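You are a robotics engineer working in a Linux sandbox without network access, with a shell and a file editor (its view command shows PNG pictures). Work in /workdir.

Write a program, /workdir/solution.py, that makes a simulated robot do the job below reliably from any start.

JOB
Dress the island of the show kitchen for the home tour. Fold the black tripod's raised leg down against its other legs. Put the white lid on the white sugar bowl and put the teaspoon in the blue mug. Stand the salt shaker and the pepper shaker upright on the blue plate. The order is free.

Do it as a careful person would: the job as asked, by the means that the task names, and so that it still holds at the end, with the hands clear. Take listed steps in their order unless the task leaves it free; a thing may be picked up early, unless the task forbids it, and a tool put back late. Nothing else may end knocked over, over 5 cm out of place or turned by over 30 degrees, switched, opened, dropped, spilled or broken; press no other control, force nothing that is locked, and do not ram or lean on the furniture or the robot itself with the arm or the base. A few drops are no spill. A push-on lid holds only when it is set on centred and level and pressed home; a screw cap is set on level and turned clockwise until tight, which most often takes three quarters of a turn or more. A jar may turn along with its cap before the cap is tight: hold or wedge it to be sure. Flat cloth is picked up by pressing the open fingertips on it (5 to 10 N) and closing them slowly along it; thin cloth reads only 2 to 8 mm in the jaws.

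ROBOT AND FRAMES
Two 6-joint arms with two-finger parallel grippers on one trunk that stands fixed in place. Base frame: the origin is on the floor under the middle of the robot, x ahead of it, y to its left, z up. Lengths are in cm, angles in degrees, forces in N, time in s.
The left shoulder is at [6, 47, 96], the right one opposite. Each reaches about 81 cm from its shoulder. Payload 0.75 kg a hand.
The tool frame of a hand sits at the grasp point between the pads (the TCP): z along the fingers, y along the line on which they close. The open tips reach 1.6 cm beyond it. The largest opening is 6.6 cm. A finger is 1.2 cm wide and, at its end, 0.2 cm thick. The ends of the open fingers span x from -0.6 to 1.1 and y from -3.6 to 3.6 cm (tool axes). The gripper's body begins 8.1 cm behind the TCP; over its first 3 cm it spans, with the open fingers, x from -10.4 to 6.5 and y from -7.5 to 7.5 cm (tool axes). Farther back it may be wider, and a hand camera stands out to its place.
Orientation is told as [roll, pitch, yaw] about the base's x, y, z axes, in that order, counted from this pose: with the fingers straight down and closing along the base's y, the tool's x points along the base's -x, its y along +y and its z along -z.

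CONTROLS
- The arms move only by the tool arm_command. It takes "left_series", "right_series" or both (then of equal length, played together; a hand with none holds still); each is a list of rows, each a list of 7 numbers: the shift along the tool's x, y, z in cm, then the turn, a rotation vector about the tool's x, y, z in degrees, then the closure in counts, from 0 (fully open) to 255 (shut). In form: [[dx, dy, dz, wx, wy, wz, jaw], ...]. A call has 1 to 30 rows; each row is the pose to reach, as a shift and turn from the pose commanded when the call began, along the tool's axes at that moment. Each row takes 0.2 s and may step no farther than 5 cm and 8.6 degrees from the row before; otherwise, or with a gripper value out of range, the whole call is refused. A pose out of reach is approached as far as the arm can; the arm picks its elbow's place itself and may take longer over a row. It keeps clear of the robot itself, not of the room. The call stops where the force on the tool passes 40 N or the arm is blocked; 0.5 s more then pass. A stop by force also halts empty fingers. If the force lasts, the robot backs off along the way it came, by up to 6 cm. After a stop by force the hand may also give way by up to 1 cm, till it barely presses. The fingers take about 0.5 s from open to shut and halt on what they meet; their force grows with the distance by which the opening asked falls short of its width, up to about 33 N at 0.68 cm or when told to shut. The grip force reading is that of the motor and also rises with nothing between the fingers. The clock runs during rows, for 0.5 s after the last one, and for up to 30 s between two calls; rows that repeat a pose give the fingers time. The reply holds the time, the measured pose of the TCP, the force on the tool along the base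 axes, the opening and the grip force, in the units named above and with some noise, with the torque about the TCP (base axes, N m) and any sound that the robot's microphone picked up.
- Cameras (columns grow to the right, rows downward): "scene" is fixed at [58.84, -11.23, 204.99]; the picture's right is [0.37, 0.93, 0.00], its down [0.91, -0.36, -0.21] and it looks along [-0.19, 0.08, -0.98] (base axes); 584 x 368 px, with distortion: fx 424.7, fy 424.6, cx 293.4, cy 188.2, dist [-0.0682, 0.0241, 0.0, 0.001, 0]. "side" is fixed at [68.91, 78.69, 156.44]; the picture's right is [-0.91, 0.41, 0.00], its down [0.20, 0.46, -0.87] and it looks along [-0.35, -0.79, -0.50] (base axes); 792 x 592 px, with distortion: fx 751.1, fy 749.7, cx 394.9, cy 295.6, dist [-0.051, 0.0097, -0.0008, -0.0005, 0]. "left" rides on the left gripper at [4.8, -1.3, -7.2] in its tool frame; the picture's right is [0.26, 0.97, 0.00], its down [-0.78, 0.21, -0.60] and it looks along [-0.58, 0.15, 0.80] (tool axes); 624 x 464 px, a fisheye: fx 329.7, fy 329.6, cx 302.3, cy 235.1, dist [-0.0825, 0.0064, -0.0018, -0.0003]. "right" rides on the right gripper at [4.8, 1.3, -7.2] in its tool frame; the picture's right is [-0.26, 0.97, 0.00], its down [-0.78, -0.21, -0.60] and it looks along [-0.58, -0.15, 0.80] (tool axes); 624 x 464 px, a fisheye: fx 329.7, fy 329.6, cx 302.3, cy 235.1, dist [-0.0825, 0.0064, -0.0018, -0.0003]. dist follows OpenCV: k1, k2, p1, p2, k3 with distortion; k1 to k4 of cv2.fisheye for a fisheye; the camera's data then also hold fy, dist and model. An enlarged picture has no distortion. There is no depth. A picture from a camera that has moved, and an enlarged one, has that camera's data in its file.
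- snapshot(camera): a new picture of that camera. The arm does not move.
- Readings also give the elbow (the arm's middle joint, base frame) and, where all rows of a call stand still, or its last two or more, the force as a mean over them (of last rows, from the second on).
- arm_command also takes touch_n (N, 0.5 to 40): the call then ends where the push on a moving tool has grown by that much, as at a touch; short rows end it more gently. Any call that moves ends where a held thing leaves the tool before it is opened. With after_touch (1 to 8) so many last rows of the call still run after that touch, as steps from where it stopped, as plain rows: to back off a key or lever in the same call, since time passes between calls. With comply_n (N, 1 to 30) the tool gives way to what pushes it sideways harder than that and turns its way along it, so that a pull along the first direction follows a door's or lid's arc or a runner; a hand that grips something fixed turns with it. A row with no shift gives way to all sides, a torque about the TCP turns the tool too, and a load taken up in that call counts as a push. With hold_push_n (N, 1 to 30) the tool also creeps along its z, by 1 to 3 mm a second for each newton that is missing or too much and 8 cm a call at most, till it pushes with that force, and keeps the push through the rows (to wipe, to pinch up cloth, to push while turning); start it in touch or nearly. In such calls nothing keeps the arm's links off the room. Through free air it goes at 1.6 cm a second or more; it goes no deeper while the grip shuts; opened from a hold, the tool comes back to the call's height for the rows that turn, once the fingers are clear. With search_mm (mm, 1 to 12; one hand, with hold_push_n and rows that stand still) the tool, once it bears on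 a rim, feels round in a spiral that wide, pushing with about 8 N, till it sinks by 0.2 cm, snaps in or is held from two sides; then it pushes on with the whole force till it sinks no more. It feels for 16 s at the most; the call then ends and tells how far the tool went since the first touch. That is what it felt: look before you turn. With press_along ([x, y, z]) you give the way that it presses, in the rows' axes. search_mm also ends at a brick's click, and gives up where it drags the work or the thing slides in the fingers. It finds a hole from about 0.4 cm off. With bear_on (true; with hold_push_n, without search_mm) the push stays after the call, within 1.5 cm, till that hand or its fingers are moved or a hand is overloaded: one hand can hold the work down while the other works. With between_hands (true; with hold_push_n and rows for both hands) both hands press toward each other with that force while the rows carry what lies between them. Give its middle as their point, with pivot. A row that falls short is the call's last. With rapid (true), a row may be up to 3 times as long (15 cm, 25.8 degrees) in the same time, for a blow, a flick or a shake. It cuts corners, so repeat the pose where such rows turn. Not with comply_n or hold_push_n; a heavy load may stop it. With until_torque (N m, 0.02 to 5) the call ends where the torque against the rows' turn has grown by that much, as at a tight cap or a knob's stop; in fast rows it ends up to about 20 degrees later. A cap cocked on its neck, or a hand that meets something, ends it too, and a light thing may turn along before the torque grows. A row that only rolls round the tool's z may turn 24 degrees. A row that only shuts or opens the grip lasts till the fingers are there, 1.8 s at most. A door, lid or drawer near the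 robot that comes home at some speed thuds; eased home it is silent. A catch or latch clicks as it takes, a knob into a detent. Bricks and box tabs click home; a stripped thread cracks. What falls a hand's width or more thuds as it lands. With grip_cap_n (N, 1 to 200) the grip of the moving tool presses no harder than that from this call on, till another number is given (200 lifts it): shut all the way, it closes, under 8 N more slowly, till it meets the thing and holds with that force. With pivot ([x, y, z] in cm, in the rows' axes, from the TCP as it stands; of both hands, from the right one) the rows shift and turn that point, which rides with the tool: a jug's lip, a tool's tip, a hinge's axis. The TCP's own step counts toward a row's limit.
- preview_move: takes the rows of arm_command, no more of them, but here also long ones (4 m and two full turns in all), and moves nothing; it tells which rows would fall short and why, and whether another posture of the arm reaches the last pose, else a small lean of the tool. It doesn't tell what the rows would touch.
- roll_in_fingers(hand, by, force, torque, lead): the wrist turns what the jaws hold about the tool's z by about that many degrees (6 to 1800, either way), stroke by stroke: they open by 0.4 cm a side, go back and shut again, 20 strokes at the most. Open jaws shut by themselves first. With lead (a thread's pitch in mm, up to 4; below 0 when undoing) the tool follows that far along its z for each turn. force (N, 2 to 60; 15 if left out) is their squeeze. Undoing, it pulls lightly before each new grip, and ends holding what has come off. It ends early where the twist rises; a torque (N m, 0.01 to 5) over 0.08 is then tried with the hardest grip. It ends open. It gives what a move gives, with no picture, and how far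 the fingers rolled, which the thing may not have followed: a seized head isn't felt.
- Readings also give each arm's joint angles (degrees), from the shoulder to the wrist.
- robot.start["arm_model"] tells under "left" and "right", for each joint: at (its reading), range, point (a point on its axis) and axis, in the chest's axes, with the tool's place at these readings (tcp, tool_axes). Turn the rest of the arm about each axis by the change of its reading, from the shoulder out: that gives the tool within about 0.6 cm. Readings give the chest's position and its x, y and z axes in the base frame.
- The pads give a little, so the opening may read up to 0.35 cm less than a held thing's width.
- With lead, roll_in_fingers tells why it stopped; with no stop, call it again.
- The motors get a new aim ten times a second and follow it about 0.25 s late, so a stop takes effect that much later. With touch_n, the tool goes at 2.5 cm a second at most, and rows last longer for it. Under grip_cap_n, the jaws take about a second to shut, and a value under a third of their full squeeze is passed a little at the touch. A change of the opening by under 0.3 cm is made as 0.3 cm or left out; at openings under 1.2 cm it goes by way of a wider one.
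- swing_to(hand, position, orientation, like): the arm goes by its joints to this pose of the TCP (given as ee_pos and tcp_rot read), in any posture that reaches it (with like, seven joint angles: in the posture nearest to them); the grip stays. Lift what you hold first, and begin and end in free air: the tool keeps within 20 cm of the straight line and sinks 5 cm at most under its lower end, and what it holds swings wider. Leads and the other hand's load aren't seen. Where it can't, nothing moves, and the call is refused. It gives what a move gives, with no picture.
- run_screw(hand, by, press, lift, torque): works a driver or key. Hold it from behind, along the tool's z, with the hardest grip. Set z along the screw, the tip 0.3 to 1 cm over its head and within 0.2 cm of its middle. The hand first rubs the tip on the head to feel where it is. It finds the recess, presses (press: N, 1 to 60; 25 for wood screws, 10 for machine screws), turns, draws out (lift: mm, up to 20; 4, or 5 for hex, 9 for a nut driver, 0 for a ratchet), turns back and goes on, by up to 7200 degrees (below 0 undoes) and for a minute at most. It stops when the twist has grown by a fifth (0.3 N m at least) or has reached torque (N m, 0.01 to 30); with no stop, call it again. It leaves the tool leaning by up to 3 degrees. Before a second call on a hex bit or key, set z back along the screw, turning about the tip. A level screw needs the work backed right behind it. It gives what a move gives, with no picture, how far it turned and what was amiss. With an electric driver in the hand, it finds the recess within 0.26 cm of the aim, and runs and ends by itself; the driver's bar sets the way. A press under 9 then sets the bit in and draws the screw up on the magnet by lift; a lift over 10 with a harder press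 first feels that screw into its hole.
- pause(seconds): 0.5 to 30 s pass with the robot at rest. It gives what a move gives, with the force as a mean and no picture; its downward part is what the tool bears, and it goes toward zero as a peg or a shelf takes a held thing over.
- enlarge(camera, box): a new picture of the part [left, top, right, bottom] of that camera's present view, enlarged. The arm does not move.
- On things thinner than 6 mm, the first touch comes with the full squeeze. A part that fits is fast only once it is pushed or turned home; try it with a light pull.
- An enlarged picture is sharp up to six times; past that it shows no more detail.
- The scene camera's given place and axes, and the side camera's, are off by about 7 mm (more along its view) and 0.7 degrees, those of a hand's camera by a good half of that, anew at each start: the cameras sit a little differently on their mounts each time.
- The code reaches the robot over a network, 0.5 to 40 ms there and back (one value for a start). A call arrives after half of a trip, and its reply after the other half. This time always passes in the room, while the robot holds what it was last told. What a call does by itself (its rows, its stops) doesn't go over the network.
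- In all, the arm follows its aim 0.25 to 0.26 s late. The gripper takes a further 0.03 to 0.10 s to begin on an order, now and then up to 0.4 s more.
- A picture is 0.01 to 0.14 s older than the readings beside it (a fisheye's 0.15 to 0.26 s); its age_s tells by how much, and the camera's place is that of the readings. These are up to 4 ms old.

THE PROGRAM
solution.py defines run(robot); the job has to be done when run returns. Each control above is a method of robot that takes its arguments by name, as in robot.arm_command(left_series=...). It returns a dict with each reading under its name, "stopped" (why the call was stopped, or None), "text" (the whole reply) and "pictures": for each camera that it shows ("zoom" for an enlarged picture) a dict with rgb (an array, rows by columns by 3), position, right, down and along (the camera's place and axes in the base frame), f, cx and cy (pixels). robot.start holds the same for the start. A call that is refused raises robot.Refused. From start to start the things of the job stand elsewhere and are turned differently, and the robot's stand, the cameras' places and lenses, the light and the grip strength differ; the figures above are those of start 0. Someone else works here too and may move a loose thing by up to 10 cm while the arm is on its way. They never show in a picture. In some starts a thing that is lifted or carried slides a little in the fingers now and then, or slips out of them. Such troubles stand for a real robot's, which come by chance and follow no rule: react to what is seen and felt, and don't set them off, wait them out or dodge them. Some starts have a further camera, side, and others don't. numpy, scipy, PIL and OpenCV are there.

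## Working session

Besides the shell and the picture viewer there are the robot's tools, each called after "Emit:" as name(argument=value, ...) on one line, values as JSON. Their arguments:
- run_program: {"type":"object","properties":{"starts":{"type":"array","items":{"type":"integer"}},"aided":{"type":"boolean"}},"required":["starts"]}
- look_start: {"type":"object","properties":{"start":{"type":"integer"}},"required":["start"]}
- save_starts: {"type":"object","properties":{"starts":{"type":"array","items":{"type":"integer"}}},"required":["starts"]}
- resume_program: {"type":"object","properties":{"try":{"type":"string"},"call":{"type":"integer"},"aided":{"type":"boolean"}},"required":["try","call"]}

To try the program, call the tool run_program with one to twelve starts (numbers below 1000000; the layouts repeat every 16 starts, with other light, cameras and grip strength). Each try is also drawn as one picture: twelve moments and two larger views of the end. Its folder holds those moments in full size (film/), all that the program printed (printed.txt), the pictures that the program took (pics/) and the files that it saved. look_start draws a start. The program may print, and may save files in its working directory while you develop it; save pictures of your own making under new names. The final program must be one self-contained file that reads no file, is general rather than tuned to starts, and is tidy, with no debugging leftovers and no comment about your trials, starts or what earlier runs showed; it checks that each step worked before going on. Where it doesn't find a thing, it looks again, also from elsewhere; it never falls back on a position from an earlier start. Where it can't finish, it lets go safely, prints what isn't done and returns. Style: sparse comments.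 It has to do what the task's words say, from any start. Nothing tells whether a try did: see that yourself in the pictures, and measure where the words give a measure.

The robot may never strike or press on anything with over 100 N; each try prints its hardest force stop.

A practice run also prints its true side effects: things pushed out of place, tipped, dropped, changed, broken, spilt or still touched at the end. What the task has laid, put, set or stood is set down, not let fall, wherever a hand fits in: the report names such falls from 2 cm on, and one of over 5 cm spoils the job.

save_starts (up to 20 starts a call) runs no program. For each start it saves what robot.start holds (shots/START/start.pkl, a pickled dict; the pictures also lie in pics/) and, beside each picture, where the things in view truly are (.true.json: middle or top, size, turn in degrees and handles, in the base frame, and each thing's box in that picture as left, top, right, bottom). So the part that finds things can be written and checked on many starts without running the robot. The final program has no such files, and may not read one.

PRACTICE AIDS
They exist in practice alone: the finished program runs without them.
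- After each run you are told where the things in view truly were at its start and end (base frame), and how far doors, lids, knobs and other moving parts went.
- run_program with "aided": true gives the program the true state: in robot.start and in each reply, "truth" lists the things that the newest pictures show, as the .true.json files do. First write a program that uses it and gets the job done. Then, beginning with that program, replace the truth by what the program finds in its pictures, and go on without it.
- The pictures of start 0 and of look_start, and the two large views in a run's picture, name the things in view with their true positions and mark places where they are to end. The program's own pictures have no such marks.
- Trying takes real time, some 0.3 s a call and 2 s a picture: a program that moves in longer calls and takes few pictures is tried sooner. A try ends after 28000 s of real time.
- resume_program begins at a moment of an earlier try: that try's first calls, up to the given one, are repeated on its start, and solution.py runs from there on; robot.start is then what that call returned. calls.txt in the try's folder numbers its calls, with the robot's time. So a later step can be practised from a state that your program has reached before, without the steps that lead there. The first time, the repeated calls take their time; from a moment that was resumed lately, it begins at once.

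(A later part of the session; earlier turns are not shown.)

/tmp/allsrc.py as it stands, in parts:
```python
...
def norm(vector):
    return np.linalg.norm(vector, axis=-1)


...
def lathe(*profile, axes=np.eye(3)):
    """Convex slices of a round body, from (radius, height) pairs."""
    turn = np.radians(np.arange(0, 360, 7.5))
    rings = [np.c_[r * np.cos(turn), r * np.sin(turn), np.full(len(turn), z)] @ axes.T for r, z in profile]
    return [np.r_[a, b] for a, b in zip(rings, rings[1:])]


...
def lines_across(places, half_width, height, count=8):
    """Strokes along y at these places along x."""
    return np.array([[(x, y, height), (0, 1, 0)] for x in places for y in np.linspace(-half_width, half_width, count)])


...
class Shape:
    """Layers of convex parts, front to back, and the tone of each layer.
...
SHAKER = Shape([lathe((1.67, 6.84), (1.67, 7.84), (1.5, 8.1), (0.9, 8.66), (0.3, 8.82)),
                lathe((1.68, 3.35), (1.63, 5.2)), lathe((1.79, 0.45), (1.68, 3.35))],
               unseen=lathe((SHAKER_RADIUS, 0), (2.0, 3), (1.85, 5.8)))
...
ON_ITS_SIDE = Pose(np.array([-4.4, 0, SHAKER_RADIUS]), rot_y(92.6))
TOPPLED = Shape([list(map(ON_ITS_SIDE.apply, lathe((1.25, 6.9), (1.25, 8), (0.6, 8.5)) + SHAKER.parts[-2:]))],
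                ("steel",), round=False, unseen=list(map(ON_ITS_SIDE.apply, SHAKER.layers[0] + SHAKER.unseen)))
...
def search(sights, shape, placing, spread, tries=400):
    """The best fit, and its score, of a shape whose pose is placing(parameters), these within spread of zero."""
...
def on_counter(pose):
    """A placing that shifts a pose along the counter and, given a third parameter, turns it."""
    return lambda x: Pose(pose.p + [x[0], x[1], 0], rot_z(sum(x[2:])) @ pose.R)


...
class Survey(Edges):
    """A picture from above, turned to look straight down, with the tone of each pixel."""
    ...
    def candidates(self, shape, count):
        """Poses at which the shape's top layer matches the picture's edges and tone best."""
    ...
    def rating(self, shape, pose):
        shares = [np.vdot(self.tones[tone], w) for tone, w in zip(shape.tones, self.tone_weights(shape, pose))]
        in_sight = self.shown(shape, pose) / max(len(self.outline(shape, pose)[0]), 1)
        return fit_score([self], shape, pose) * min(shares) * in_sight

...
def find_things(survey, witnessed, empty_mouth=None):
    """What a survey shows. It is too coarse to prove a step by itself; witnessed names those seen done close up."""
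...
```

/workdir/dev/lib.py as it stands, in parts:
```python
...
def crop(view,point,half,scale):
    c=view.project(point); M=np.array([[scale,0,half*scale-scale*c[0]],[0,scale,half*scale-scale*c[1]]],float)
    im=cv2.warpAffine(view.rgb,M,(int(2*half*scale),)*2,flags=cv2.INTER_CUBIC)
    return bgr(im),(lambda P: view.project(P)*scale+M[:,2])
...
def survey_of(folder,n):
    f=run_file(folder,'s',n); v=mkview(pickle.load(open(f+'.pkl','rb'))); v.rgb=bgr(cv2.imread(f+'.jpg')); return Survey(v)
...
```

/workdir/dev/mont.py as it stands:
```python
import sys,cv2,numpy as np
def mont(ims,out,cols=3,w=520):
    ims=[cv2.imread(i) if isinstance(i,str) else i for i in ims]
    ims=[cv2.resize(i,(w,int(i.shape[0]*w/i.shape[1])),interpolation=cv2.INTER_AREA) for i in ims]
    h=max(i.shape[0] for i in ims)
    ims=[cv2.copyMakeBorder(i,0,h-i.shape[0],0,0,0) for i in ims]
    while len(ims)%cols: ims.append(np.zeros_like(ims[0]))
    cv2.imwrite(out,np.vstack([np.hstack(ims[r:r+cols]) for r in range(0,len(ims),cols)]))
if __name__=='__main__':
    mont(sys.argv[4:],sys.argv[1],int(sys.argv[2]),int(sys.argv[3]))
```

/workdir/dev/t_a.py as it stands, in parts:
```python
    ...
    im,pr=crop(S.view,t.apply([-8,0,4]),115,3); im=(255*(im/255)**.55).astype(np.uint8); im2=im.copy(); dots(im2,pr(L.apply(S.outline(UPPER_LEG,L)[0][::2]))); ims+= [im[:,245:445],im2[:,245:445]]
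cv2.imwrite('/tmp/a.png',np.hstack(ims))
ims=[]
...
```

Emit:
run_program(starts=[0,1,2,3,4,5,7,9,12,13])

```text
start 0: the program ran to its end; ended at 335 s after 132 calls; force stops 0; side effects: salt shaker tipped; pepper shaker tipped; pepper shaker was let fall 3 cm into its place; picture: runs/021_start0/film.png
truly, at the start (base frame, cm): third tripod leg middle [38.1, -17.3, 102.1], turned to 45.0 degrees (shut 0.0, open 52.0); sugar bowl lid middle [36.6, -29.8, 93.3], turned 167.0 degrees; sugar bowl middle [54.8, -27.6, 94.7], turned 173.0 degrees; teaspoon middle [42.0, -42.8, 92.2], turned -65.0 degrees; mug blue top [53.1, -45.0, 92.2], turned -94.0 degrees; pepper shaker middle [38.8, 6.7, 95.9], turned -53.0 degrees; side plate top [65.4, 3.2, 92.1], turned 18.0 degrees; salt shaker middle [47.6, 23.3, 95.9], turned -103.0 degrees; second tripod leg middle [35.8, -17.8, 92.8], turned to 2.2 degrees (shut 0.0, open 52.0); first tripod leg middle [35.4, -13.5, 93.0], turned to 7.7 degrees (shut 0.0, open 52.0); phone tripod middle [54.1, -14.0, 94.8], turned 97.0 degrees; tripod extension middle [59.0, -13.5, 95.1], slid to 0.0 (shut 0.0, open 15.0); mug middle [53.0, -46.8, 96.2], turned -94.0 degrees
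truly, at the end (base frame, cm): third tripod leg middle [38.1, -17.3, 102.1], turned to 45.0 degrees (shut 0.0, open 52.0); sugar bowl lid middle [36.6, -29.8, 93.3], turned 167.0 degrees; sugar bowl middle [54.8, -27.6, 94.7], turned 173.0 degrees; teaspoon middle [42.0, -42.8, 92.2], turned -65.0 degrees; mug blue top [53.1, -45.0, 92.2], turned -94.0 degrees; pepper shaker middle [53.8, 14.3, 93.4], turned -96.0 degrees; side plate top [65.4, 3.2, 92.1], turned 18.0 degrees; salt shaker middle [56.8, 25.8, 93.3], turned 169.0 degrees; mug middle [53.0, -46.8, 96.2], turned -94.0 degrees
truly, parts that move: third tripod leg turns from 0 (shut) to 52 (open) degrees: 45 at the start, 45 to 45 on the way, 45 at the end; second tripod leg turns from 0 (shut) to 52 (open) degrees: 2.2 at the start, 2.2 to 2.2 on the way, 2.2 at the end; first tripod leg turns from 0 (shut) to 52 (open) degrees: 7.7 at the start, 7.7 to 7.7 on the way, 7.7 at the end; tripod extension slides from 0 (shut) to 150 (open) mm: 0 at the start, 0 to 0 on the way, 0 at the end; dial turns from 0 (shut) to 355 (open) degrees: 0 at the start, 0 to 0 on the way, 0 at the end; tripod thumb screw turns from 0 (shut) to 120 (open) degrees: 0 at the start, 0 to 0 on the way, 0 at the end; phone clamp jaw slides from 0 (shut) to 28 (open) mm: -0 at the start, -0 to -0 on the way, -0 at the end; tripod head turns from 0 (shut) to 85 (open) degrees: 85 at the start, 85 to 85 on the way, 85 at the end
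Not done: fold the tripod's leg; put the lid on the bowl; put the teaspoon in the mug; stand the first shaker on the plate; stand the second shaker on the plate

start 1: the program ran to its end; ended at 335 s after 148 calls; force stops 0; side effects: salt shaker tipped; pepper shaker tipped; picture: runs/021_start1/film.png
truly, at the start (base frame, cm): third tripod leg middle [33.1, -2.3, 102.1], turned to 45.0 degrees (shut 0.0, open 52.0); sugar bowl lid middle [35.0, -10.2, 93.3], turned -102.0 degrees; sugar bowl middle [65.8, -13.4, 94.7], turned -162.0 degrees; teaspoon middle [38.6, -25.4, 92.2], turned -60.0 degrees; pepper shaker middle [31.2, 17.7, 95.9], turned 135.0 degrees; side plate top [62.7, 28.7, 92.1], turned 133.0 degrees; salt shaker middle [42.2, 34.9, 95.9], turned 15.0 degrees; mug middle [42.0, -40.2, 96.2], turned -92.0 degrees; dial middle [57.5, -50.0, 96.3], turned to 0.0 degrees (shut 0.0, open 355.0); kitchen timer middle [57.5, -50.0, 93.2], turned -90.0 degrees; price card middle [57.5, -66.0, 96.2], turned -93.0 degrees; slice of bread middle [63.3, -33.5, 92.8]; toaster cancel button middle [67.5, -50.0, 95.3], slid to -0.0 (shut 0.0, open 0.2); side plate middle [63.4, -33.5, 92.5], turned -90.0 degrees; toaster browning dial middle [67.2, -56.0, 95.3], turned to 100.0 degrees (shut 0.0, open 250.0); side plate middle [62.7, 28.7, 92.5], turned 133.0 degrees
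truly, at the end (base frame, cm): third tripod leg middle [33.1, -2.3, 102.1], turned to 45.0 degrees (shut 0.0, open 52.0); sugar bowl lid middle [35.0, -10.2, 93.3], turned -102.0 degrees; sugar bowl middle [65.8, -13.4, 94.7], turned -162.0 degrees; teaspoon middle [38.6, -25.4, 92.2], turned -60.0 degrees; mug blue top [42.0, -38.4, 92.2], turned -92.0 degrees; pepper shaker middle [64.8, 25.6, 94.2], turned -151.0 degrees; side plate top [62.7, 28.7, 92.1], turned 133.0 degrees; salt shaker middle [45.4, 41.0, 93.4], turned -58.0 degrees; mug middle [42.0, -40.2, 96.2], turned -92.0 degrees; price card middle [57.5, -66.0, 96.2], turned -93.0 degrees; dial middle [57.5, -50.0, 96.3], turned to 0.0 degrees (shut 0.0, open 355.0)
truly, parts that move: third tripod leg turns from 0 (shut) to 52 (open) degrees: 45 at the start, 45 to 45 on the way, 45 at the end; dial turns from 0 (shut) to 355 (open) degrees: 0 at the start, 0 to 0 on the way, 0 at the end; toaster cancel button slides from 0 (shut) to 2 (open) mm: -0 at the start, -0 to -0 on the way, -0 at the end; toaster browning dial turns from 0 (shut) to 250 (open) degrees: 100 at the start, 100 to 100 on the way, 100 at the end; tripod extension slides from 0 (shut) to 150 (open) mm: 0 at the start, 0 to 0 on the way, 0 at the end; tripod thumb screw turns from 0 (shut) to 120 (open) degrees: 0 at the start, 0 to 0 on the way, 0 at the end; first tripod leg turns from 0 (shut) to 52 (open) degrees: 7.7 at the start, 7.7 to 7.7 on the way, 7.7 at the end; phone clamp jaw slides from 0 (shut) to 28 (open) mm: -0 at the start, -0 to -0 on the way, -0 at the end
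Not done: fold the tripod's leg; put the lid on the bowl; put the teaspoon in the mug; stand the first shaker on the plate; stand the second shaker on the plate

start 2: the program ran to its end; ended at 342 s after 162 calls; force stops 0; side effects: salt shaker tipped; pepper shaker tipped; pepper shaker was let fall 3 cm into its place; salt shaker was let fall 2 cm into its place; picture: runs/021_start2/film.png
truly, at the start (base frame, cm): third tripod leg middle [43.1, -2.3, 102.1], turned to 45.0 degrees (shut 0.0, open 52.0); sugar bowl lid middle [56.6, -13.0, 93.3], turned -152.0 degrees; sugar bowl middle [71.5, -12.8, 94.7], turned -53.0 degrees; teaspoon middle [42.9, -12.2, 92.2], turned 44.0 degrees; pepper shaker middle [48.7, 17.5, 95.9], turned 35.0 degrees; side plate top [66.2, 27.5, 92.1], turned -161.0 degrees; salt shaker middle [48.2, 27.2, 95.9], turned 127.0 degrees; mug middle [49.0, -34.8, 96.2], turned 149.0 degrees; dial middle [67.5, -50.0, 96.3], turned to 0.0 degrees (shut 0.0, open 355.0); kitchen timer middle [67.5, -50.0, 93.2], turned -90.0 degrees
truly, at the end (base frame, cm): third tripod leg middle [43.1, -2.3, 102.1], turned to 45.0 degrees (shut 0.0, open 52.0); sugar bowl lid middle [56.6, -13.0, 93.3], turned -152.0 degrees; sugar bowl middle [71.5, -12.8, 94.7], turned -53.0 degrees; teaspoon middle [42.9, -12.2, 92.2], turned 44.0 degrees; mug blue top [50.5, -35.7, 92.2], turned 149.0 degrees; pepper shaker middle [68.8, 27.8, 94.0], turned -111.0 degrees; side plate top [66.2, 27.5, 92.1], turned -161.0 degrees; salt shaker middle [52.2, 32.9, 93.3], turned 128.0 degrees
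truly, parts that move: third tripod leg turns from 0 (shut) to 52 (open) degrees: 45 at the start, 45 to 45 on the way, 45 at the end; dial turns from 0 (shut) to 355 (open) degrees: 0 at the start, 0 to 0 on the way, 0 at the end; first tripod leg turns from 0 (shut) to 52 (open) degrees: 7.7 at the start, 7.7 to 7.7 on the way, 7.7 at the end; second tripod leg turns from 0 (shut) to 52 (open) degrees: 2.2 at the start, 2.2 to 2.2 on the way, 2.2 at the end; tripod extension slides from 0 (shut) to 150 (open) mm: 0 at the start, 0 to 0 on the way, 0 at the end; tripod thumb screw turns from 0 (shut) to 120 (open) degrees: 0 at the start, 0 to 0 on the way, 0 at the end; phone clamp jaw slides from 0 (shut) to 28 (open) mm: -0 at the start, -0 to -0 on the way, -0 at the end; tripod head turns from 0 (shut) to 85 (open) degrees: 85 at the start, 85 to 85 on the way, 85 at the end
Not done: fold the tripod's leg; put the lid on the bowl; put the teaspoon in the mug; stand the first shaker on the plate; stand the second shaker on the plate

start 3: the program ran to its end; ended at 349 s after 166 calls; force stops 0; side effects: salt shaker tipped; pepper shaker tipped; salt shaker on the floor; pepper shaker was let fall 3 cm into its place; picture: runs/021_start3/film.png
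truly, at the start (base frame, cm): third tripod leg middle [33.1, 7.7, 102.1], turned to 45.0 degrees (shut 0.0, open 52.0); sugar bowl lid middle [44.3, -8.6, 93.3], turned 86.0 degrees; sugar bowl middle [58.4, -4.4, 94.7], turned 122.0 degrees; teaspoon middle [31.9, -11.2, 92.2], turned -89.0 degrees; mug blue top [45.8, -27.3, 92.2], turned 145.0 degrees; pepper shaker middle [45.7, 36.5, 95.9], turned 72.0 degrees; side plate top [63.0, 28.4, 92.1], turned -89.0 degrees; salt shaker middle [44.9, 45.6, 95.9], turned 50.0 degrees; first tripod leg middle [30.4, 11.5, 93.0], turned to 7.7 degrees (shut 0.0, open 52.0); second tripod leg middle [30.8, 7.2, 92.8], turned to 2.2 degrees (shut 0.0, open 52.0); mug middle [44.3, -26.3, 96.2], turned 145.0 degrees; dial middle [57.5, -40.0, 96.3], turned to 0.0 degrees (shut 0.0, open 355.0); phone tripod middle [49.1, 11.0, 94.8], turned 97.0 degrees; price card middle [57.5, -56.0, 96.2], turned -93.0 degrees; kitchen timer middle [57.5, -40.0, 93.2], turned -90.0 degrees; tripod extension middle [54.0, 11.5, 95.1], slid to 0.0 (shut 0.0, open 15.0)
truly, at the end (base frame, cm): third tripod leg middle [33.1, 7.7, 102.1], turned to 45.0 degrees (shut 0.0, open 52.0); sugar bowl lid middle [44.3, -8.6, 93.3], turned 86.0 degrees; sugar bowl middle [58.4, -4.4, 94.7], turned 122.0 degrees; teaspoon middle [31.9, -11.2, 92.2], turned -89.0 degrees; mug blue top [45.8, -27.3, 92.2], turned 145.0 degrees; pepper shaker middle [63.7, 29.7, 94.0], turned 16.0 degrees; side plate top [63.0, 28.4, 92.1], turned -89.0 degrees; salt shaker middle [26.6, 53.8, 4.5], turned -137.0 degrees; price card middle [57.5, -56.0, 96.2], turned -93.0 degrees
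truly, parts that move: third tripod leg turns from 0 (shut) to 52 (open) degrees: 45 at the start, 45 to 45 on the way, 45 at the end; first tripod leg turns from 0 (shut) to 52 (open) degrees: 7.7 at the start, 7.7 to 7.7 on the way, 7.7 at the end; second tripod leg turns from 0 (shut) to 52 (open) degrees: 2.2 at the start, 2.2 to 2.2 on the way, 2.2 at the end; dial turns from 0 (shut) to 355 (open) degrees: 0 at the start, 0 to 0 on the way, 0 at the end; tripod extension slides from 0 (shut) to 150 (open) mm: 0 at the start, 0 to 0 on the way, 0 at the end; toaster browning dial turns from 0 (shut) to 250 (open) degrees: 100 at the start, 100 to 100 on the way, 100 at the end; toaster cancel button slides from 0 (shut) to 2 (open) mm: -0 at the start, -0 to -0 on the way, -0 at the end; tripod thumb screw turns from 0 (shut) to 120 (open) degrees: 0 at the start, 0 to 0 on the way, 0 at the end
Not done: fold the tripod's leg; put the lid on the bowl; put the teaspoon in the mug; stand the first shaker on the plate; stand the second shaker on the plate

start 4: the program ran to its end; ended at 331 s after 132 calls; force stops 0; side effects: salt shaker tipped; pepper shaker tipped; pepper shaker was let fall 3 cm into its place; picture: runs/021_start4/film.png
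truly, at the start (base frame, cm): third tripod leg middle [43.1, -12.3, 102.1], turned to 45.0 degrees (shut 0.0, open 52.0); sugar bowl lid middle [54.9, -22.1, 93.3], turned 86.0 degrees; sugar bowl middle [71.6, -26.6, 94.7], turned 11.0 degrees; teaspoon middle [42.6, -32.7, 92.2], turned -79.0 degrees; mug blue top [54.7, -38.7, 92.2], turned -60.0 degrees; pepper shaker middle [46.7, 6.7, 95.9], turned 39.0 degrees; side plate top [66.1, 11.4, 92.1], turned -111.0 degrees; salt shaker middle [47.8, 26.2, 95.9], turned -112.0 degrees; second tripod leg middle [40.8, -12.8, 92.8], turned to 2.2 degrees (shut 0.0, open 52.0); first tripod leg middle [40.4, -8.5, 93.0], turned to 7.7 degrees (shut 0.0, open 52.0); mug middle [55.6, -40.2, 96.2], turned -60.0 degrees; phone tripod middle [59.1, -9.0, 94.8], turned 97.0 degrees
truly, at the end (base frame, cm): third tripod leg middle [43.1, -12.3, 102.1], turned to 45.0 degrees (shut 0.0, open 52.0); sugar bowl lid middle [54.9, -22.1, 93.3], turned 86.0 degrees; sugar bowl middle [71.6, -26.6, 94.7], turned 11.0 degrees; teaspoon middle [42.6, -32.7, 92.2], turned -79.0 degrees; mug blue top [54.7, -38.7, 92.2], turned -60.0 degrees; pepper shaker middle [52.3, 9.3, 93.4], turned 148.0 degrees; side plate top [66.1, 11.4, 92.1], turned -111.0 degrees; salt shaker middle [54.3, 20.8, 93.4], turned -100.0 degrees
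truly, parts that move: third tripod leg turns from 0 (shut) to 52 (open) degrees: 45 at the start, 45 to 45 on the way, 45 at the end; second tripod leg turns from 0 (shut) to 52 (open) degrees: 2.2 at the start, 2.2 to 2.2 on the way, 2.2 at the end; first tripod leg turns from 0 (shut) to 52 (open) degrees: 7.7 at the start, 7.7 to 7.7 on the way, 7.7 at the end; tripod extension slides from 0 (shut) to 150 (open) mm: 0 at the start, 0 to 0 on the way, 0 at the end; tripod thumb screw turns from 0 (shut) to 120 (open) degrees: 0 at the start, 0 to 0 on the way, 0 at the end; phone clamp jaw slides from 0 (shut) to 28 (open) mm: -0 at the start, -0 to -0 on the way, -0 at the end; tripod head turns from 0 (shut) to 85 (open) degrees: 85 at the start, 85 to 85 on the way, 85 at the end; dial turns from 0 (shut) to 355 (open) degrees: 0 at the start, 0 to 0 on the way, 0 at the end
Not done: fold the tripod's leg; put the lid on the bowl; put the teaspoon in the mug; stand the first shaker on the plate; stand the second shaker on the plate

start 5: the program ran to its end; ended at 369 s after 150 calls; force stops 0; side effects: salt shaker tipped; pepper shaker tipped; salt shaker was let fall 2 cm into its place; picture: runs/021_start5/film.png
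truly, at the start (base frame, cm): third tripod leg middle [33.1, -12.3, 102.1], turned to 45.0 degrees (shut 0.0, open 52.0); sugar bowl lid middle [40.0, -25.0, 93.3], turned -48.0 degrees; sugar bowl middle [64.6, -24.6, 94.7], turned 42.0 degrees; teaspoon middle [33.2, -43.2, 92.2], turned -97.0 degrees; mug blue top [44.2, -45.1, 92.2], turned -109.0 degrees; pepper shaker middle [36.0, 4.7, 95.9], turned -12.0 degrees; side plate top [62.2, 18.5, 92.1], turned 176.0 degrees; salt shaker middle [42.2, 33.5, 95.9], turned -130.0 degrees; second tripod leg middle [30.8, -12.8, 92.8], turned to 2.2 degrees (shut 0.0, open 52.0); first tripod leg middle [30.4, -8.5, 93.0], turned to 7.7 degrees (shut 0.0, open 52.0); phone tripod middle [49.1, -9.0, 94.8], turned 97.0 degrees; tripod extension middle [54.0, -8.5, 95.1], slid to 0.0 (shut 0.0, open 15.0); mug middle [43.6, -46.8, 96.2], turned -109.0 degrees; tripod thumb screw middle [62.7, -4.6, 95.6], turned to 0.0 degrees (shut 0.0, open 120.0); phone clamp jaw middle [66.3, -7.0, 99.1], slid to -0.0 (shut 0.0, open 2.8)
truly, at the end (base frame, cm): third tripod leg middle [33.1, -12.3, 102.1], turned to 45.0 degrees (shut 0.0, open 52.0); sugar bowl lid middle [40.0, -25.0, 93.3], turned -48.0 degrees; sugar bowl middle [64.6, -24.6, 94.7], turned 42.0 degrees; teaspoon middle [33.2, -43.2, 92.2], turned -97.0 degrees; mug blue top [44.2, -45.1, 92.2], turned -109.0 degrees; pepper shaker middle [41.8, -5.9, 93.3], turned 60.0 degrees; side plate top [62.2, 18.5, 92.1], turned 176.0 degrees; salt shaker middle [56.7, 29.0, 93.4], turned 117.0 degrees; mug middle [43.6, -46.8, 96.2], turned -109.0 degrees; dial middle [57.5, -60.0, 96.3], turned to 0.0 degrees (shut 0.0, open 355.0); price card middle [57.5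, -76.0, 96.2], turned -93.0 degrees; kitchen timer middle [57.5, -60.0, 93.2], turned -90.0 degrees
truly, parts that move: third tripod leg turns from 0 (shut) to 52 (open) degrees: 45 at the start, 45 to 45 on the way, 45 at the end; second tripod leg turns from 0 (shut) to 52 (open) degrees: 2.2 at the start, 2.1 to 2.2 on the way, 2.1 at the end; first tripod leg turns from 0 (shut) to 52 (open) degrees: 7.7 at the start, 7.7 to 7.7 on the way, 7.7 at the end; tripod extension slides from 0 (shut) to 150 (open) mm: 0 at the start, 0 to 0 on the way, 0 at the end; tripod thumb screw turns from 0 (shut) to 120 (open) degrees: 0 at the start, 0 to 0 on the way, 0 at the end; phone clamp jaw slides from 0 (shut) to 28 (open) mm: -0 at the start, -0 to -0 on the way, -0 at the end; dial turns from 0 (shut) to 355 (open) degrees: 0 at the start, 0 to 0 on the way, 0 at the end; tripod head turns from 0 (shut) to 85 (open) degrees: 85 at the start, 85 to 85 on the way, 85 at the end
Not done: fold the tripod's leg; put the lid on the bowl; put the teaspoon in the mug; stand the first shaker on the plate; stand the second shaker on the plate

start 7: the program ran to its end; ended at 321 s after 126 calls; force stops 0; side effects: salt shaker tipped; pepper shaker tipped; picture: runs/021_start7/film.png
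truly, at the start (base frame, cm): third tripod leg middle [38.1, 2.7, 102.1], turned to 45.0 degrees (shut 0.0, open 52.0); sugar bowl lid middle [55.7, -9.6, 93.3], turned -1.0 degrees; sugar bowl middle [70.5, -9.9, 94.7], turned 163.0 degrees; teaspoon middle [37.9, -6.1, 92.2], turned -117.0 degrees; mug blue top [51.3, -25.6, 92.2], turned -116.0 degrees; pepper shaker middle [43.9, 23.8, 95.9], turned 72.0 degrees; side plate top [62.4, 30.2, 92.1], turned 8.0 degrees; salt shaker middle [36.2, 24.9, 95.9], turned -59.0 degrees; mug middle [50.5, -27.2, 96.2], turned -116.0 degrees; dial middle [62.5, -45.0, 96.3], turned to 0.0 degrees (shut 0.0, open 355.0); kitchen timer middle [62.5, -45.0, 93.2], turned -90.0 degrees; price card middle [62.5, -61.0, 96.2], turned -93.0 degrees; side plate middle [62.4, 30.2, 92.5], turned 8.0 degrees
truly, at the end (base frame, cm): third tripod leg middle [38.1, 2.7, 102.1], turned to 45.0 degrees (shut 0.0, open 52.0); sugar bowl lid middle [55.7, -9.6, 93.3], turned -1.0 degrees; sugar bowl middle [70.5, -9.9, 94.7], turned 163.0 degrees; teaspoon middle [37.9, -6.1, 92.2], turned -117.0 degrees; mug blue top [51.3, -25.6, 92.2], turned -116.0 degrees; pepper shaker middle [46.0, 15.2, 93.4], turned -99.0 degrees; side plate top [62.4, 30.2, 92.1], turned 8.0 degrees; salt shaker middle [43.3, 23.1, 93.3], turned 30.0 degrees
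truly, parts that move: third tripod leg turns from 0 (shut) to 52 (open) degrees: 45 at the start, 45 to 45 on the way, 45 at the end; dial turns from 0 (shut) to 355 (open) degrees: 0 at the start, 0 to 0 on the way, 0 at the end; first tripod leg turns from 0 (shut) to 52 (open) degrees: 7.7 at the start, 7.7 to 7.7 on the way, 7.7 at the end; tripod extension slides from 0 (shut) to 150 (open) mm: 0 at the start, 0 to 0 on the way, 0 at the end; second tripod leg turns from 0 (shut) to 52 (open) degrees: 2.2 at the start, 2.2 to 2.2 on the way, 2.2 at the end; tripod thumb screw turns from 0 (shut) to 120 (open) degrees: 0 at the start, 0 to 0 on the way, 0 at the end; phone clamp jaw slides from 0 (shut) to 28 (open) mm: -0 at the start, -0 to -0 on the way, -0 at the end; tripod head turns from 0 (shut) to 85 (open) degrees: 85 at the start, 85 to 85 on the way, 85 at the end
Not done: fold the tripod's leg; put the lid on the bowl; put the teaspoon in the mug; stand the first shaker on the plate; stand the second shaker on the plate

start 9: the program ran to its end; ended at 330 s after 145 calls; force stops 0; side effects: salt shaker tipped; pepper shaker tipped; pepper shaker was let fall 3 cm into its place; picture: runs/021_start9/film.png
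truly, at the start (base frame, cm): third tripod leg middle [38.1, -7.3, 102.1], turned to 45.0 degrees (shut 0.0, open 52.0); sugar bowl lid middle [44.8, -15.6, 93.3], turned -124.0 degrees; sugar bowl middle [70.4, -16.9, 94.7], turned -168.0 degrees; teaspoon middle [38.1, -33.6, 92.2], turned 30.0 degrees; mug blue top [52.2, -29.3, 92.2], turned -81.0 degrees; pepper shaker middle [40.7, 18.6, 95.9], turned -20.0 degrees; side plate top [57.8, 28.4, 92.1], turned 103.0 degrees; salt shaker middle [41.7, 32.0, 95.9], turned -134.0 degrees; first tripod leg middle [35.4, -3.5, 93.0], turned to 7.7 degrees (shut 0.0, open 52.0); mug middle [52.5, -31.1, 96.2], turned -81.0 degrees; second tripod leg middle [35.8, -7.8, 92.8], turned to 2.2 degrees (shut 0.0, open 52.0); dial middle [62.5, -55.0, 96.3], turned to 0.0 degrees (shut 0.0, open 355.0); kitchen timer middle [62.5, -55.0, 93.2], turned -90.0 degrees; phone tripod middle [54.1, -4.0, 94.8], turned 97.0 degrees; tripod extension middle [59.0, -3.5, 95.1], slid to 0.0 (shut 0.0, open 15.0); price card middle [62.5, -71.0, 96.2], turned -93.0 degrees
truly, at the end (base frame, cm): third tripod leg middle [38.1, -7.4, 102.0], turned to 45.0 degrees (shut 0.0, open 52.0); sugar bowl lid middle [44.8, -15.6, 93.3], turned -124.0 degrees; sugar bowl middle [70.4, -16.9, 94.7], turned -168.0 degrees; teaspoon middle [38.1, -33.6, 92.2], turned 30.0 degrees; mug blue top [52.2, -29.3, 92.2], turned -81.0 degrees; pepper shaker middle [53.9, 1.5, 93.3], turned 130.0 degrees; side plate top [57.8, 28.4, 92.1], turned 103.0 degrees; salt shaker middle [49.3, 39.9, 93.4], turned -116.0 degrees
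truly, parts that move: third tripod leg turns from 0 (shut) to 52 (open) degrees: 45 at the start, 45 to 45 on the way, 45 at the end; first tripod leg turns from 0 (shut) to 52 (open) degrees: 7.7 at the start, 7.7 to 7.7 on the way, 7.7 at the end; second tripod leg turns from 0 (shut) to 52 (open) degrees: 2.2 at the start, 1.8 to 2.2 on the way, 1.8 at the end; dial turns from 0 (shut) to 355 (open) degrees: 0 at the start, 0 to 0 on the way, 0 at the end; tripod extension slides from 0 (shut) to 150 (open) mm: 0 at the start, 0 to 0 on the way, 0 at the end; tripod thumb screw turns from 0 (shut) to 120 (open) degrees: 0 at the start, 0 to 0 on the way, 0 at the end; phone clamp jaw slides from 0 (shut) to 28 (open) mm: -0 at the start, -0 to -0 on the way, -0 at the end; tripod head turns from 0 (shut) to 85 (open) degrees: 85 at the start, 85 to 85 on the way, 85 at the end
Not done: fold the tripod's leg; put the lid on the bowl; put the teaspoon in the mug; stand the first shaker on the plate; stand the second shaker on the plate

start 12: the program ran to its end; ended at 329 s after 144 calls; force stops 0; side effects: salt shaker tipped; picture: runs/021_start12/film.png
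truly, at the start (base frame, cm): third tripod leg middle [33.1, 17.7, 102.1], turned to 45.0 degrees (shut 0.0, open 52.0); sugar bowl lid middle [36.4, 8.8, 93.3], turned -47.0 degrees; sugar bowl middle [66.3, 8.1, 94.7], turned -58.0 degrees; teaspoon middle [32.8, -12.3, 92.2], turned 69.0 degrees; mug blue top [45.0, -8.7, 92.2], turned -102.0 degrees; pepper shaker middle [31.1, 35.1, 95.9], turned 104.0 degrees; side plate top [53.6, 49.5, 92.1], turned -48.0 degrees; salt shaker middle [34.3, 46.4, 95.9], turned -102.0 degrees; first tripod leg middle [30.4, 21.5, 93.0], turned to 7.7 degrees (shut 0.0, open 52.0); second tripod leg middle [30.8, 17.2, 92.8], turned to 2.2 degrees (shut 0.0, open 52.0); phone tripod middle [49.1, 21.0, 94.8], turned 97.0 degrees; price card middle [57.5, -46.0, 96.2], turned -93.0 degrees; tripod extension middle [54.0, 21.5, 95.1], slid to 0.0 (shut 0.0, open 15.0); dial middle [57.5, -30.0, 96.3], turned to 0.0 degrees (shut 0.0, open 355.0); kitchen timer middle [57.5, -30.0, 93.2], turned -90.0 degrees; lid middle [70.0, -53.0, 112.5], turned -90.0 degrees
truly, at the end (base frame, cm): third tripod leg middle [33.1, 17.7, 102.1], turned to 45.0 degrees (shut 0.0, open 52.0); sugar bowl lid middle [36.4, 8.8, 93.3], turned -47.0 degrees; sugar bowl middle [66.3, 8.1, 94.7], turned -58.0 degrees; teaspoon middle [32.8, -12.3, 92.2], turned 69.0 degrees; mug blue top [45.0, -8.7, 92.2], turned -102.0 degrees; pepper shaker middle [35.5, 38.8, 95.9], turned 136.0 degrees; side plate top [53.6, 49.5, 92.1], turned -48.0 degrees; salt shaker middle [29.4, 42.0, 93.4], turned -126.0 degrees; mobile phone middle [38.0, -88.0, 91.9], turned -90.0 degrees; side plate middle [53.6, 49.5, 92.5], turned -48.0 degrees; price card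 middle [57.5, -46.0, 96.2], turned -93.0 degrees
truly, parts that move: third tripod leg turns from 0 (shut) to 52 (open) degrees: 45 at the start, 45 to 45 on the way, 45 at the end; first tripod leg turns from 0 (shut) to 52 (open) degrees: 7.7 at the start, 7.7 to 7.7 on the way, 7.7 at the end; second tripod leg turns from 0 (shut) to 52 (open) degrees: 2.2 at the start, 2.2 to 2.2 on the way, 2.2 at the end; tripod extension slides from 0 (shut) to 150 (open) mm: 0 at the start, 0 to 0 on the way, 0 at the end; dial turns from 0 (shut) to 355 (open) degrees: 0 at the start, 0 to 0 on the way, 0 at the end; toaster browning dial turns from 0 (shut) to 250 (open) degrees: 100 at the start, 100 to 100 on the way, 100 at the end; tripod thumb screw turns from 0 (shut) to 120 (open) degrees: 0 at the start, 0 to 0 on the way, 0 at the end; phone clamp jaw slides from 0 (shut) to 28 (open) mm: -0 at the start, -0 to -0 on the way, -0 at the end
Not done: fold the tripod's leg; put the lid on the bowl; put the teaspoon in the mug; stand the first shaker on the plate; stand the second shaker on the plate

start 13: the program ran to its end; ended at 356 s after 152 calls; force stops 0; side effects: salt shaker tipped; pepper shaker tipped; picture: runs/021_start13/film.png
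truly, at the start (base frame, cm): third tripod leg middle [33.1, -12.3, 102.1], turned to 45.0 degrees (shut 0.0, open 52.0); sugar bowl lid middle [41.5, -20.6, 93.3], turned -116.0 degrees; sugar bowl middle [54.2, -22.0, 94.7], turned -162.0 degrees; teaspoon middle [34.2, -33.1, 92.2], turned 27.0 degrees; mug blue top [44.9, -47.1, 92.2], turned -62.0 degrees; pepper shaker middle [34.8, 4.8, 95.9], turned 39.0 degrees; side plate top [57.0, 6.9, 92.1], turned -11.0 degrees; salt shaker middle [51.3, 24.4, 95.9], turned 122.0 degrees; second tripod leg middle [30.8, -12.8, 92.8], turned to 2.2 degrees (shut 0.0, open 52.0); first tripod leg middle [30.4, -8.5, 93.0], turned to 7.7 degrees (shut 0.0, open 52.0); phone tripod middle [49.1, -9.0, 94.8], turned 97.0 degrees; mug middle [45.7, -48.7, 96.2], turned -62.0 degrees; tripod extension middle [54.0, -8.5, 95.1], slid to 0.0 (shut 0.0, open 15.0)
truly, at the end (base frame, cm): third tripod leg middle [33.1, -12.3, 102.1], turned to 45.0 degrees (shut 0.0, open 52.0); sugar bowl lid middle [41.5, -20.6, 93.3], turned -116.0 degrees; sugar bowl middle [54.2, -22.0, 94.7], turned -162.0 degrees; teaspoon middle [34.2, -33.1, 92.2], turned 27.0 degrees; mug blue top [44.9, -47.1, 92.2], turned -62.0 degrees; pepper shaker middle [54.9, 4.1, 94.0], turned -89.0 degrees; side plate top [57.0, 6.9, 92.1], turned -11.0 degrees; salt shaker middle [50.2, 33.9, 93.3], turned 179.0 degrees; mug middle [45.7, -48.7, 96.2], turned -62.0 degrees; dial middle [57.5, -60.0, 96.3], turned to 0.0 degrees (shut 0.0, open 355.0); price card middle [57.5, -76.0, 96.2], turned -93.0 degrees; kitchen timer middle [57.5, -60.0, 93.2], turned -90.0 degrees
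truly, parts that move: third tripod leg turns from 0 (shut) to 52 (open) degrees: 45 at the start, 45 to 45 on the way, 45 at the end; second tripod leg turns from 0 (shut) to 52 (open) degrees: 2.2 at the start, 2.2 to 2.2 on the way, 2.2 at the end; first tripod leg turns from 0 (shut) to 52 (open) degrees: 7.7 at the start, 7.7 to 7.7 on the way, 7.7 at the end; tripod extension slides from 0 (shut) to 150 (open) mm: 0 at the start, 0 to 0 on the way, 0 at the end; dial turns from 0 (shut) to 355 (open) degrees: 0 at the start, 0 to 0 on the way, 0 at the end; tripod thumb screw turns from 0 (shut) to 120 (open) degrees: 0 at the start, 0 to 0 on the way, 0 at the end; phone clamp jaw slides from 0 (shut) to 28 (open) mm: -0 at the start, -0 to -0 on the way, -0 at the end; tripod head turns from 0 (shut) to 85 (open) degrees: 85 at the start, 85 to 85 on the way, 85 at the end
Not done: fold the tripod's leg; put the lid on the bowl; put the teaspoon in the mug; stand the first shaker on the plate; stand the second shaker on the plate
```

```bash
cd /workdir/dev; cat > lying.py <<'E'
from lib import *
TRUE={'021_start0':[(53.8,14.3,93.4),(56.8,25.8,93.3)],'021_start1':[(64.8,25.6,94.2),(45.4,41.0,93.4)],'021_start2':[(68.8,27.8,94),(52.2,32.9,93.3)],
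'021_start3':[(63.7,29.7,94)],'021_start4':[(52.3,9.3,93.4),(54.3,20.8,93.4)],'021_start5':[(41.8,-5.9,93.3),(56.7,29,93.4)],'021_start7':[(46,15.2,93.4),(43.3,23.1,93.3)],
'021_start9':[(53.9,1.5,93.3),(49.3,39.9,93.4)],'021_start12':[(29.4,42,93.4)],'021_start13':[(54.9,4.1,94),(50.2,33.9,93.3)],'020_start59':[(37.7,15.8,93.4)]}
def last(f): return 94 if f=='020_start59' else int(sorted(glob.glob(f'/workdir/runs/{f}/s*.pkl'))[-1][-7:-4])
E
python - <<'E'
from lying import *
ims=[]
for f,ps in TRUE.items():
    S=survey_of(f,last(f))
    for p in ps:
        im,pr=crop(S.view,np.array(p),75,2); im=(255*(im/255.)**.75).astype(np.uint8); cv2.putText(im,f[4:],(3,15),0,.5,(0,255,0)); ims.append(im)
ims+= [ims[0]*0]*(-len(ims)%5)
cv2.imwrite('/tmp/a.png',np.vstack([np.hstack(ims[i:i+5]) for i in range(0,len(ims),5)]))
E
for f in /workdir/runs/021_*/log.txt; do echo $f; grep SURVEY $f | sed "s/.*'shakers'/ /"; done
```

```text
/workdir/runs/021_start0/log.txt
 : [[38.86, 6.82, 91.5], [47.65, 23.44, 91.5]], 'toppled': []}
 : [[38.86, 6.82, 91.5]], 'toppled': []}
 : [], 'toppled': []}
/workdir/runs/021_start1/log.txt
 : [[42.42, 34.96, 91.5], [31.56, 17.83, 91.5]], 'toppled': []}
 : [[31.63, 17.79, 91.5]], 'toppled': []}
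 : [], 'toppled': []}
/workdir/runs/021_start12/log.txt
 : [[34.13, 46.48, 91.5], [30.87, 35.23, 91.5]], 'toppled': []}
 : [[30.81, 35.13, 91.5]], 'toppled': []}
 : [[35.33, 38.95, 91.5]], 'toppled': []}
/workdir/runs/021_start13/log.txt
 : [[35.4, 4.94, 91.5], [52.03, 24.45, 91.5]], 'toppled': []}
 : [[35.5, 4.94, 91.5]], 'toppled': []}
 : [], 'toppled': []}
/workdir/runs/021_start2/log.txt
 : [[47.9, 27.71, 91.5], [48.49, 17.95, 91.5]], 'toppled': []}
 : [[48.49, 17.95, 91.5]], 'toppled': []}
 : [], 'toppled': []}
/workdir/runs/021_start3/log.txt
 : [[45.84, 36.42, 91.5], [45.02, 45.42, 91.5]], 'toppled': []}
 : [[45.82, 36.38, 91.5]], 'toppled': []}
 : [], 'toppled': []}
/workdir/runs/021_start4/log.txt
 : [[46.81, 7.22, 91.5], [47.78, 26.7, 91.5]], 'toppled': []}
 : [[47.79, 26.69, 91.5]], 'toppled': []}
 : [], 'toppled': []}
/workdir/runs/021_start5/log.txt
 : [[36.02, 4.54, 91.5], [42.17, 33.41, 91.5]], 'toppled': []}
 : [[42.14, 33.37, 91.5]], 'toppled': []}
 : [], 'toppled': []}
/workdir/runs/021_start7/log.txt
 : [[43.83, 23.4, 91.5], [36.13, 24.54, 91.5]], 'toppled': []}
 : [[36.13, 24.53, 91.5]], 'toppled': []}
 : [], 'toppled': []}
/workdir/runs/021_start9/log.txt
 : [[40.78, 18.27, 91.5], [41.75, 31.71, 91.5]], 'toppled': []}
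 : [[41.75, 31.71, 91.5]], 'toppled': []}
 : [], 'toppled': []}
```

View /tmp/a.png

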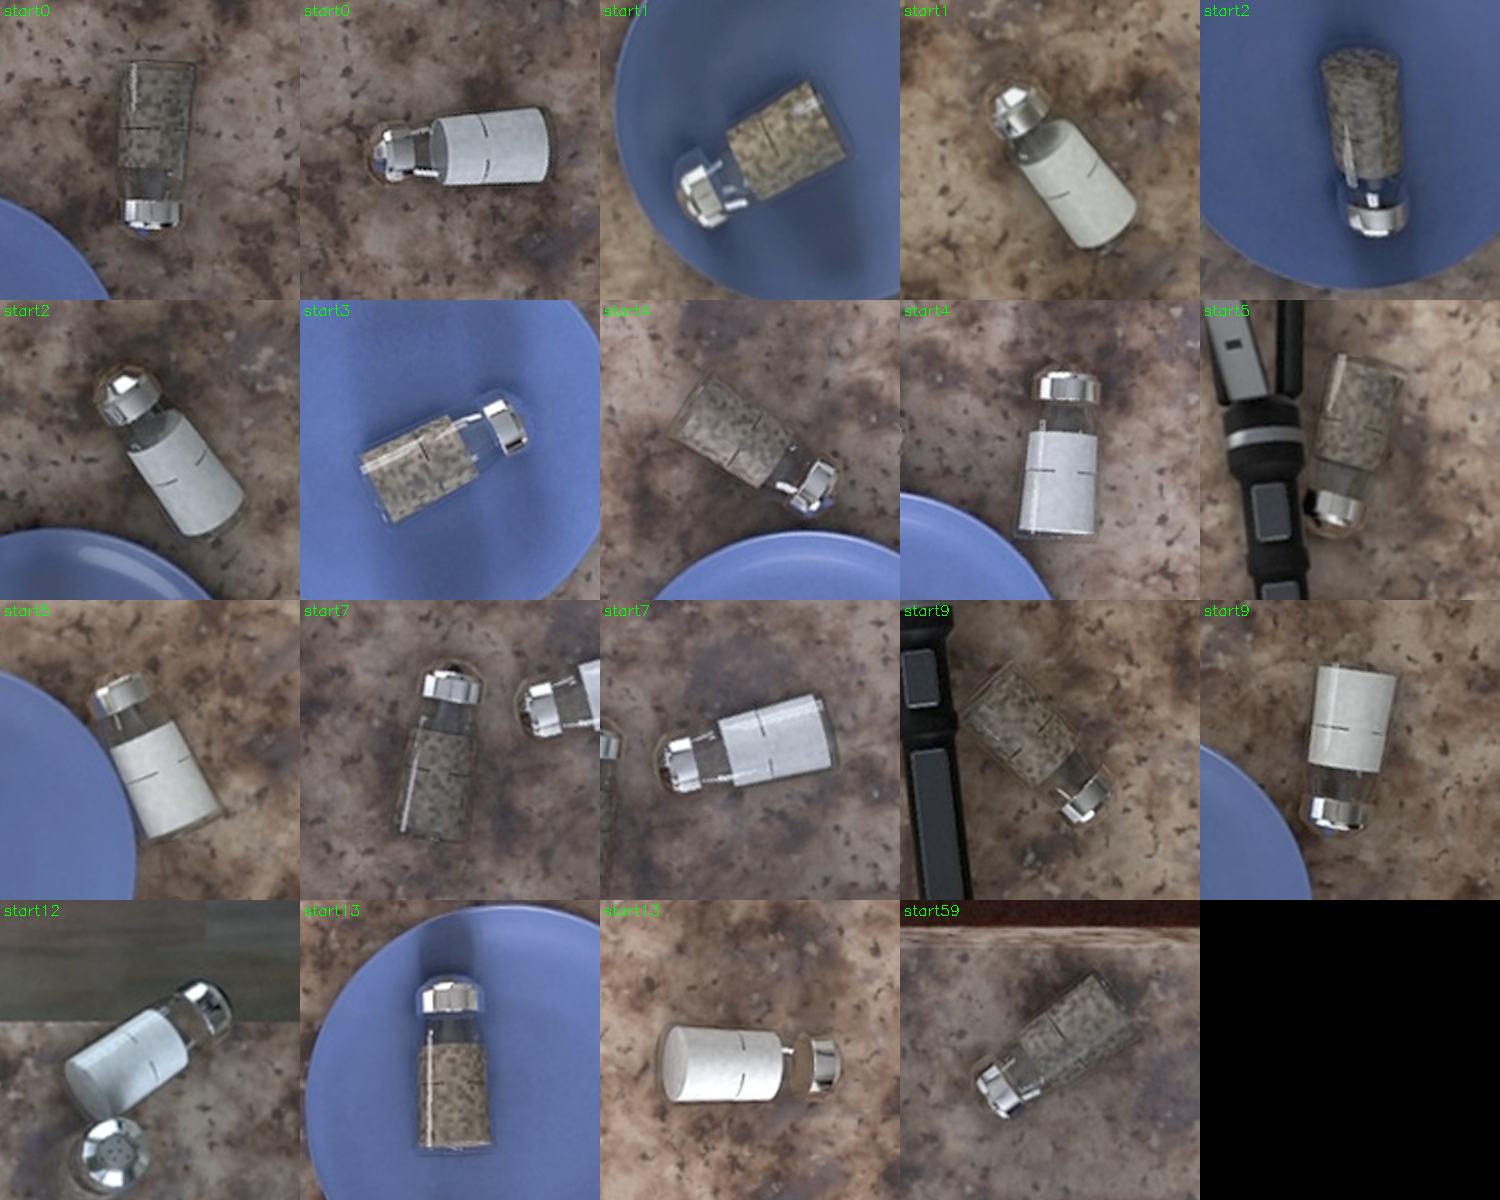

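```bash
cd /workdir/dev; cat > t_top2.py <<'E'
from lying import *
import time
S0=Survey.first
CORE=list(map(ON_ITS_SIDE.apply,lathe((1.4,6.9),(1.4,7.9),(0.9,8.3))))
body=[list(map(ON_ITS_SIDE.apply,l)) for l in SHAKER.layers[1:]]
flanks=np.array([[(x,y,2.0),(1,0,0)] for x in np.linspace(-3.8,0.7,20) for y in (-1.72,1.72)])
ends=lines_across((-3.95,0.8),1.5,3.0,14)
A=Shape([CORE],("chrome",),round=False,sheen=np.r_[flanks,ends])
B=Shape([CORE]+body,("chrome",),round=False)
for f,ps in list(TRUE.items())[int(sys.argv[1])::2]:
    S=survey_of(f,last(f))
    Survey.first=lambda s,sh,l: None if sh is TOPPLED else S0(s,sh,l)
    th=find_things(S,{'leg','lid','teaspoon'} if '59' in f else set()); t=time.time()
    out=[]
    for k,c in enumerate(S.candidates(A,8)):
        x,s=search([S],B,on_counter(c),[0.8,0.8,6],tries=200); p=on_counter(c)(x)
        d=min(norm(p.p[:2]-q[:2]) for q in np.array(ps))
        out.append((S.rating(B,p),s,d,k,p.p[:2]))
    print(f,round(time.time()-t),' | '.join('%s%.2f e%.2f d%.1f k%d'%('*' if d<1.5 else '',r,s,d,k)+(str(p.round()) if d>1.5 and r>.12 else '') for r,s,d,k,p in sorted(out,key=lambda o:-o[0])[:5]),flush=True)
E
python t_top2.py 0 > /tmp/o0 & python t_top2.py 1 > /tmp/o1; wait; cat /tmp/o0 /tmp/o1
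```

```text
021_start0 4 *0.44 e0.68 d0.3 k1 | *0.34 e0.49 d0.3 k0 | 0.22 e0.28 d6.3 k2[60. 14.] | 0.14 e0.32 d3.1 k4[57. 29.] | 0.13 e0.25 d6.0 k3[57. 20.]
021_start2 3 *0.52 e0.67 d0.7 k0 | *0.29 e0.54 d1.0 k1 | 0.26 e0.34 d5.8 k3[47. 31.] | 0.25 e0.33 d5.7 k2[48. 29.] | 0.25 e0.36 d2.6 k5[66. 29.]
021_start4 4 *0.61 e0.83 d0.6 k0 | *0.40 e0.58 d0.6 k1 | 0.26 e0.31 d6.5 k2[48. 22.] | 0.21 e0.35 d57.5 k6[ 87. -37.] | 0.17 e0.33 d5.3 k3[55. 16.]
021_start7 4 *0.56 e0.76 d0.3 k0 | *0.44 e0.54 d0.2 k1 | 0.24 e0.30 d6.2 k3[40. 16.] | 0.13 e0.20 d1.8 k2[45. 17.] | 0.11 e0.27 d4.9 k7
021_start12 3 *0.28 e0.63 d0.3 k0 | 0.14 e0.24 d6.6 k1[26. 48.] | 0.14 e0.30 d68.5 k2[76. -8.] | 0.11 e0.22 d1.9 k5 | 0.10 e0.24 d83.8 k7
020_start59 3 *0.31 e0.51 d0.1 k0 | 0.15 e0.21 d6.4 k4[41. 11.] | 0.14 e0.24 d5.5 k3[43. 14.] | 0.11 e0.40 d94.4 k1 | 0.10 e0.32 d4.4 k2
021_start1 4 *0.48 e0.62 d0.5 k0 | *0.39 e0.55 d1.1 k1 | 0.22 e0.31 d5.2 k3[41. 39.] | 0.18 e0.41 d3.3 k6[48. 43.] | 0.17 e0.25 d6.7 k2[69. 21.]
021_start3 4 *0.42 e0.68 d0.3 k0 | 0.17 e0.34 d42.3 k1[22. 22.] | 0.14 e0.39 d43.9 k7[22. 16.] | 0.14 e0.22 d6.0 k3[61. 35.] | 0.13 e0.26 d5.0 k4[69. 29.]
021_start5 3 *0.52 e0.76 d0.2 k0 | *0.31 e0.53 d0.2 k1 | 0.24 e0.31 d65.7 k5[ 56. -70.] | 0.21 e0.34 d4.9 k2[ 45. -10.] | 0.17 e0.37 d69.4 k7[ 59. -73.]
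021_start9 4 *0.51 e0.77 d0.1 k0 | *0.25 e0.41 d0.2 k1 | 0.20 e0.34 d31.9 k2[23.  9.] | 0.18 e0.30 d6.4 k3[56. 40.] | 0.15 e0.29 d30.9 k4[23.  3.]
021_start13 3 *0.44 e0.61 d0.5 k0 | *0.28 e0.63 d0.8 k1 | 0.17 e0.27 d5.5 k2[49.  4.] | 0.14 e0.27 d74.7 k5[ 57. -71.] | 0.13 e0.27 d1.6 k4[49. 33.]
```

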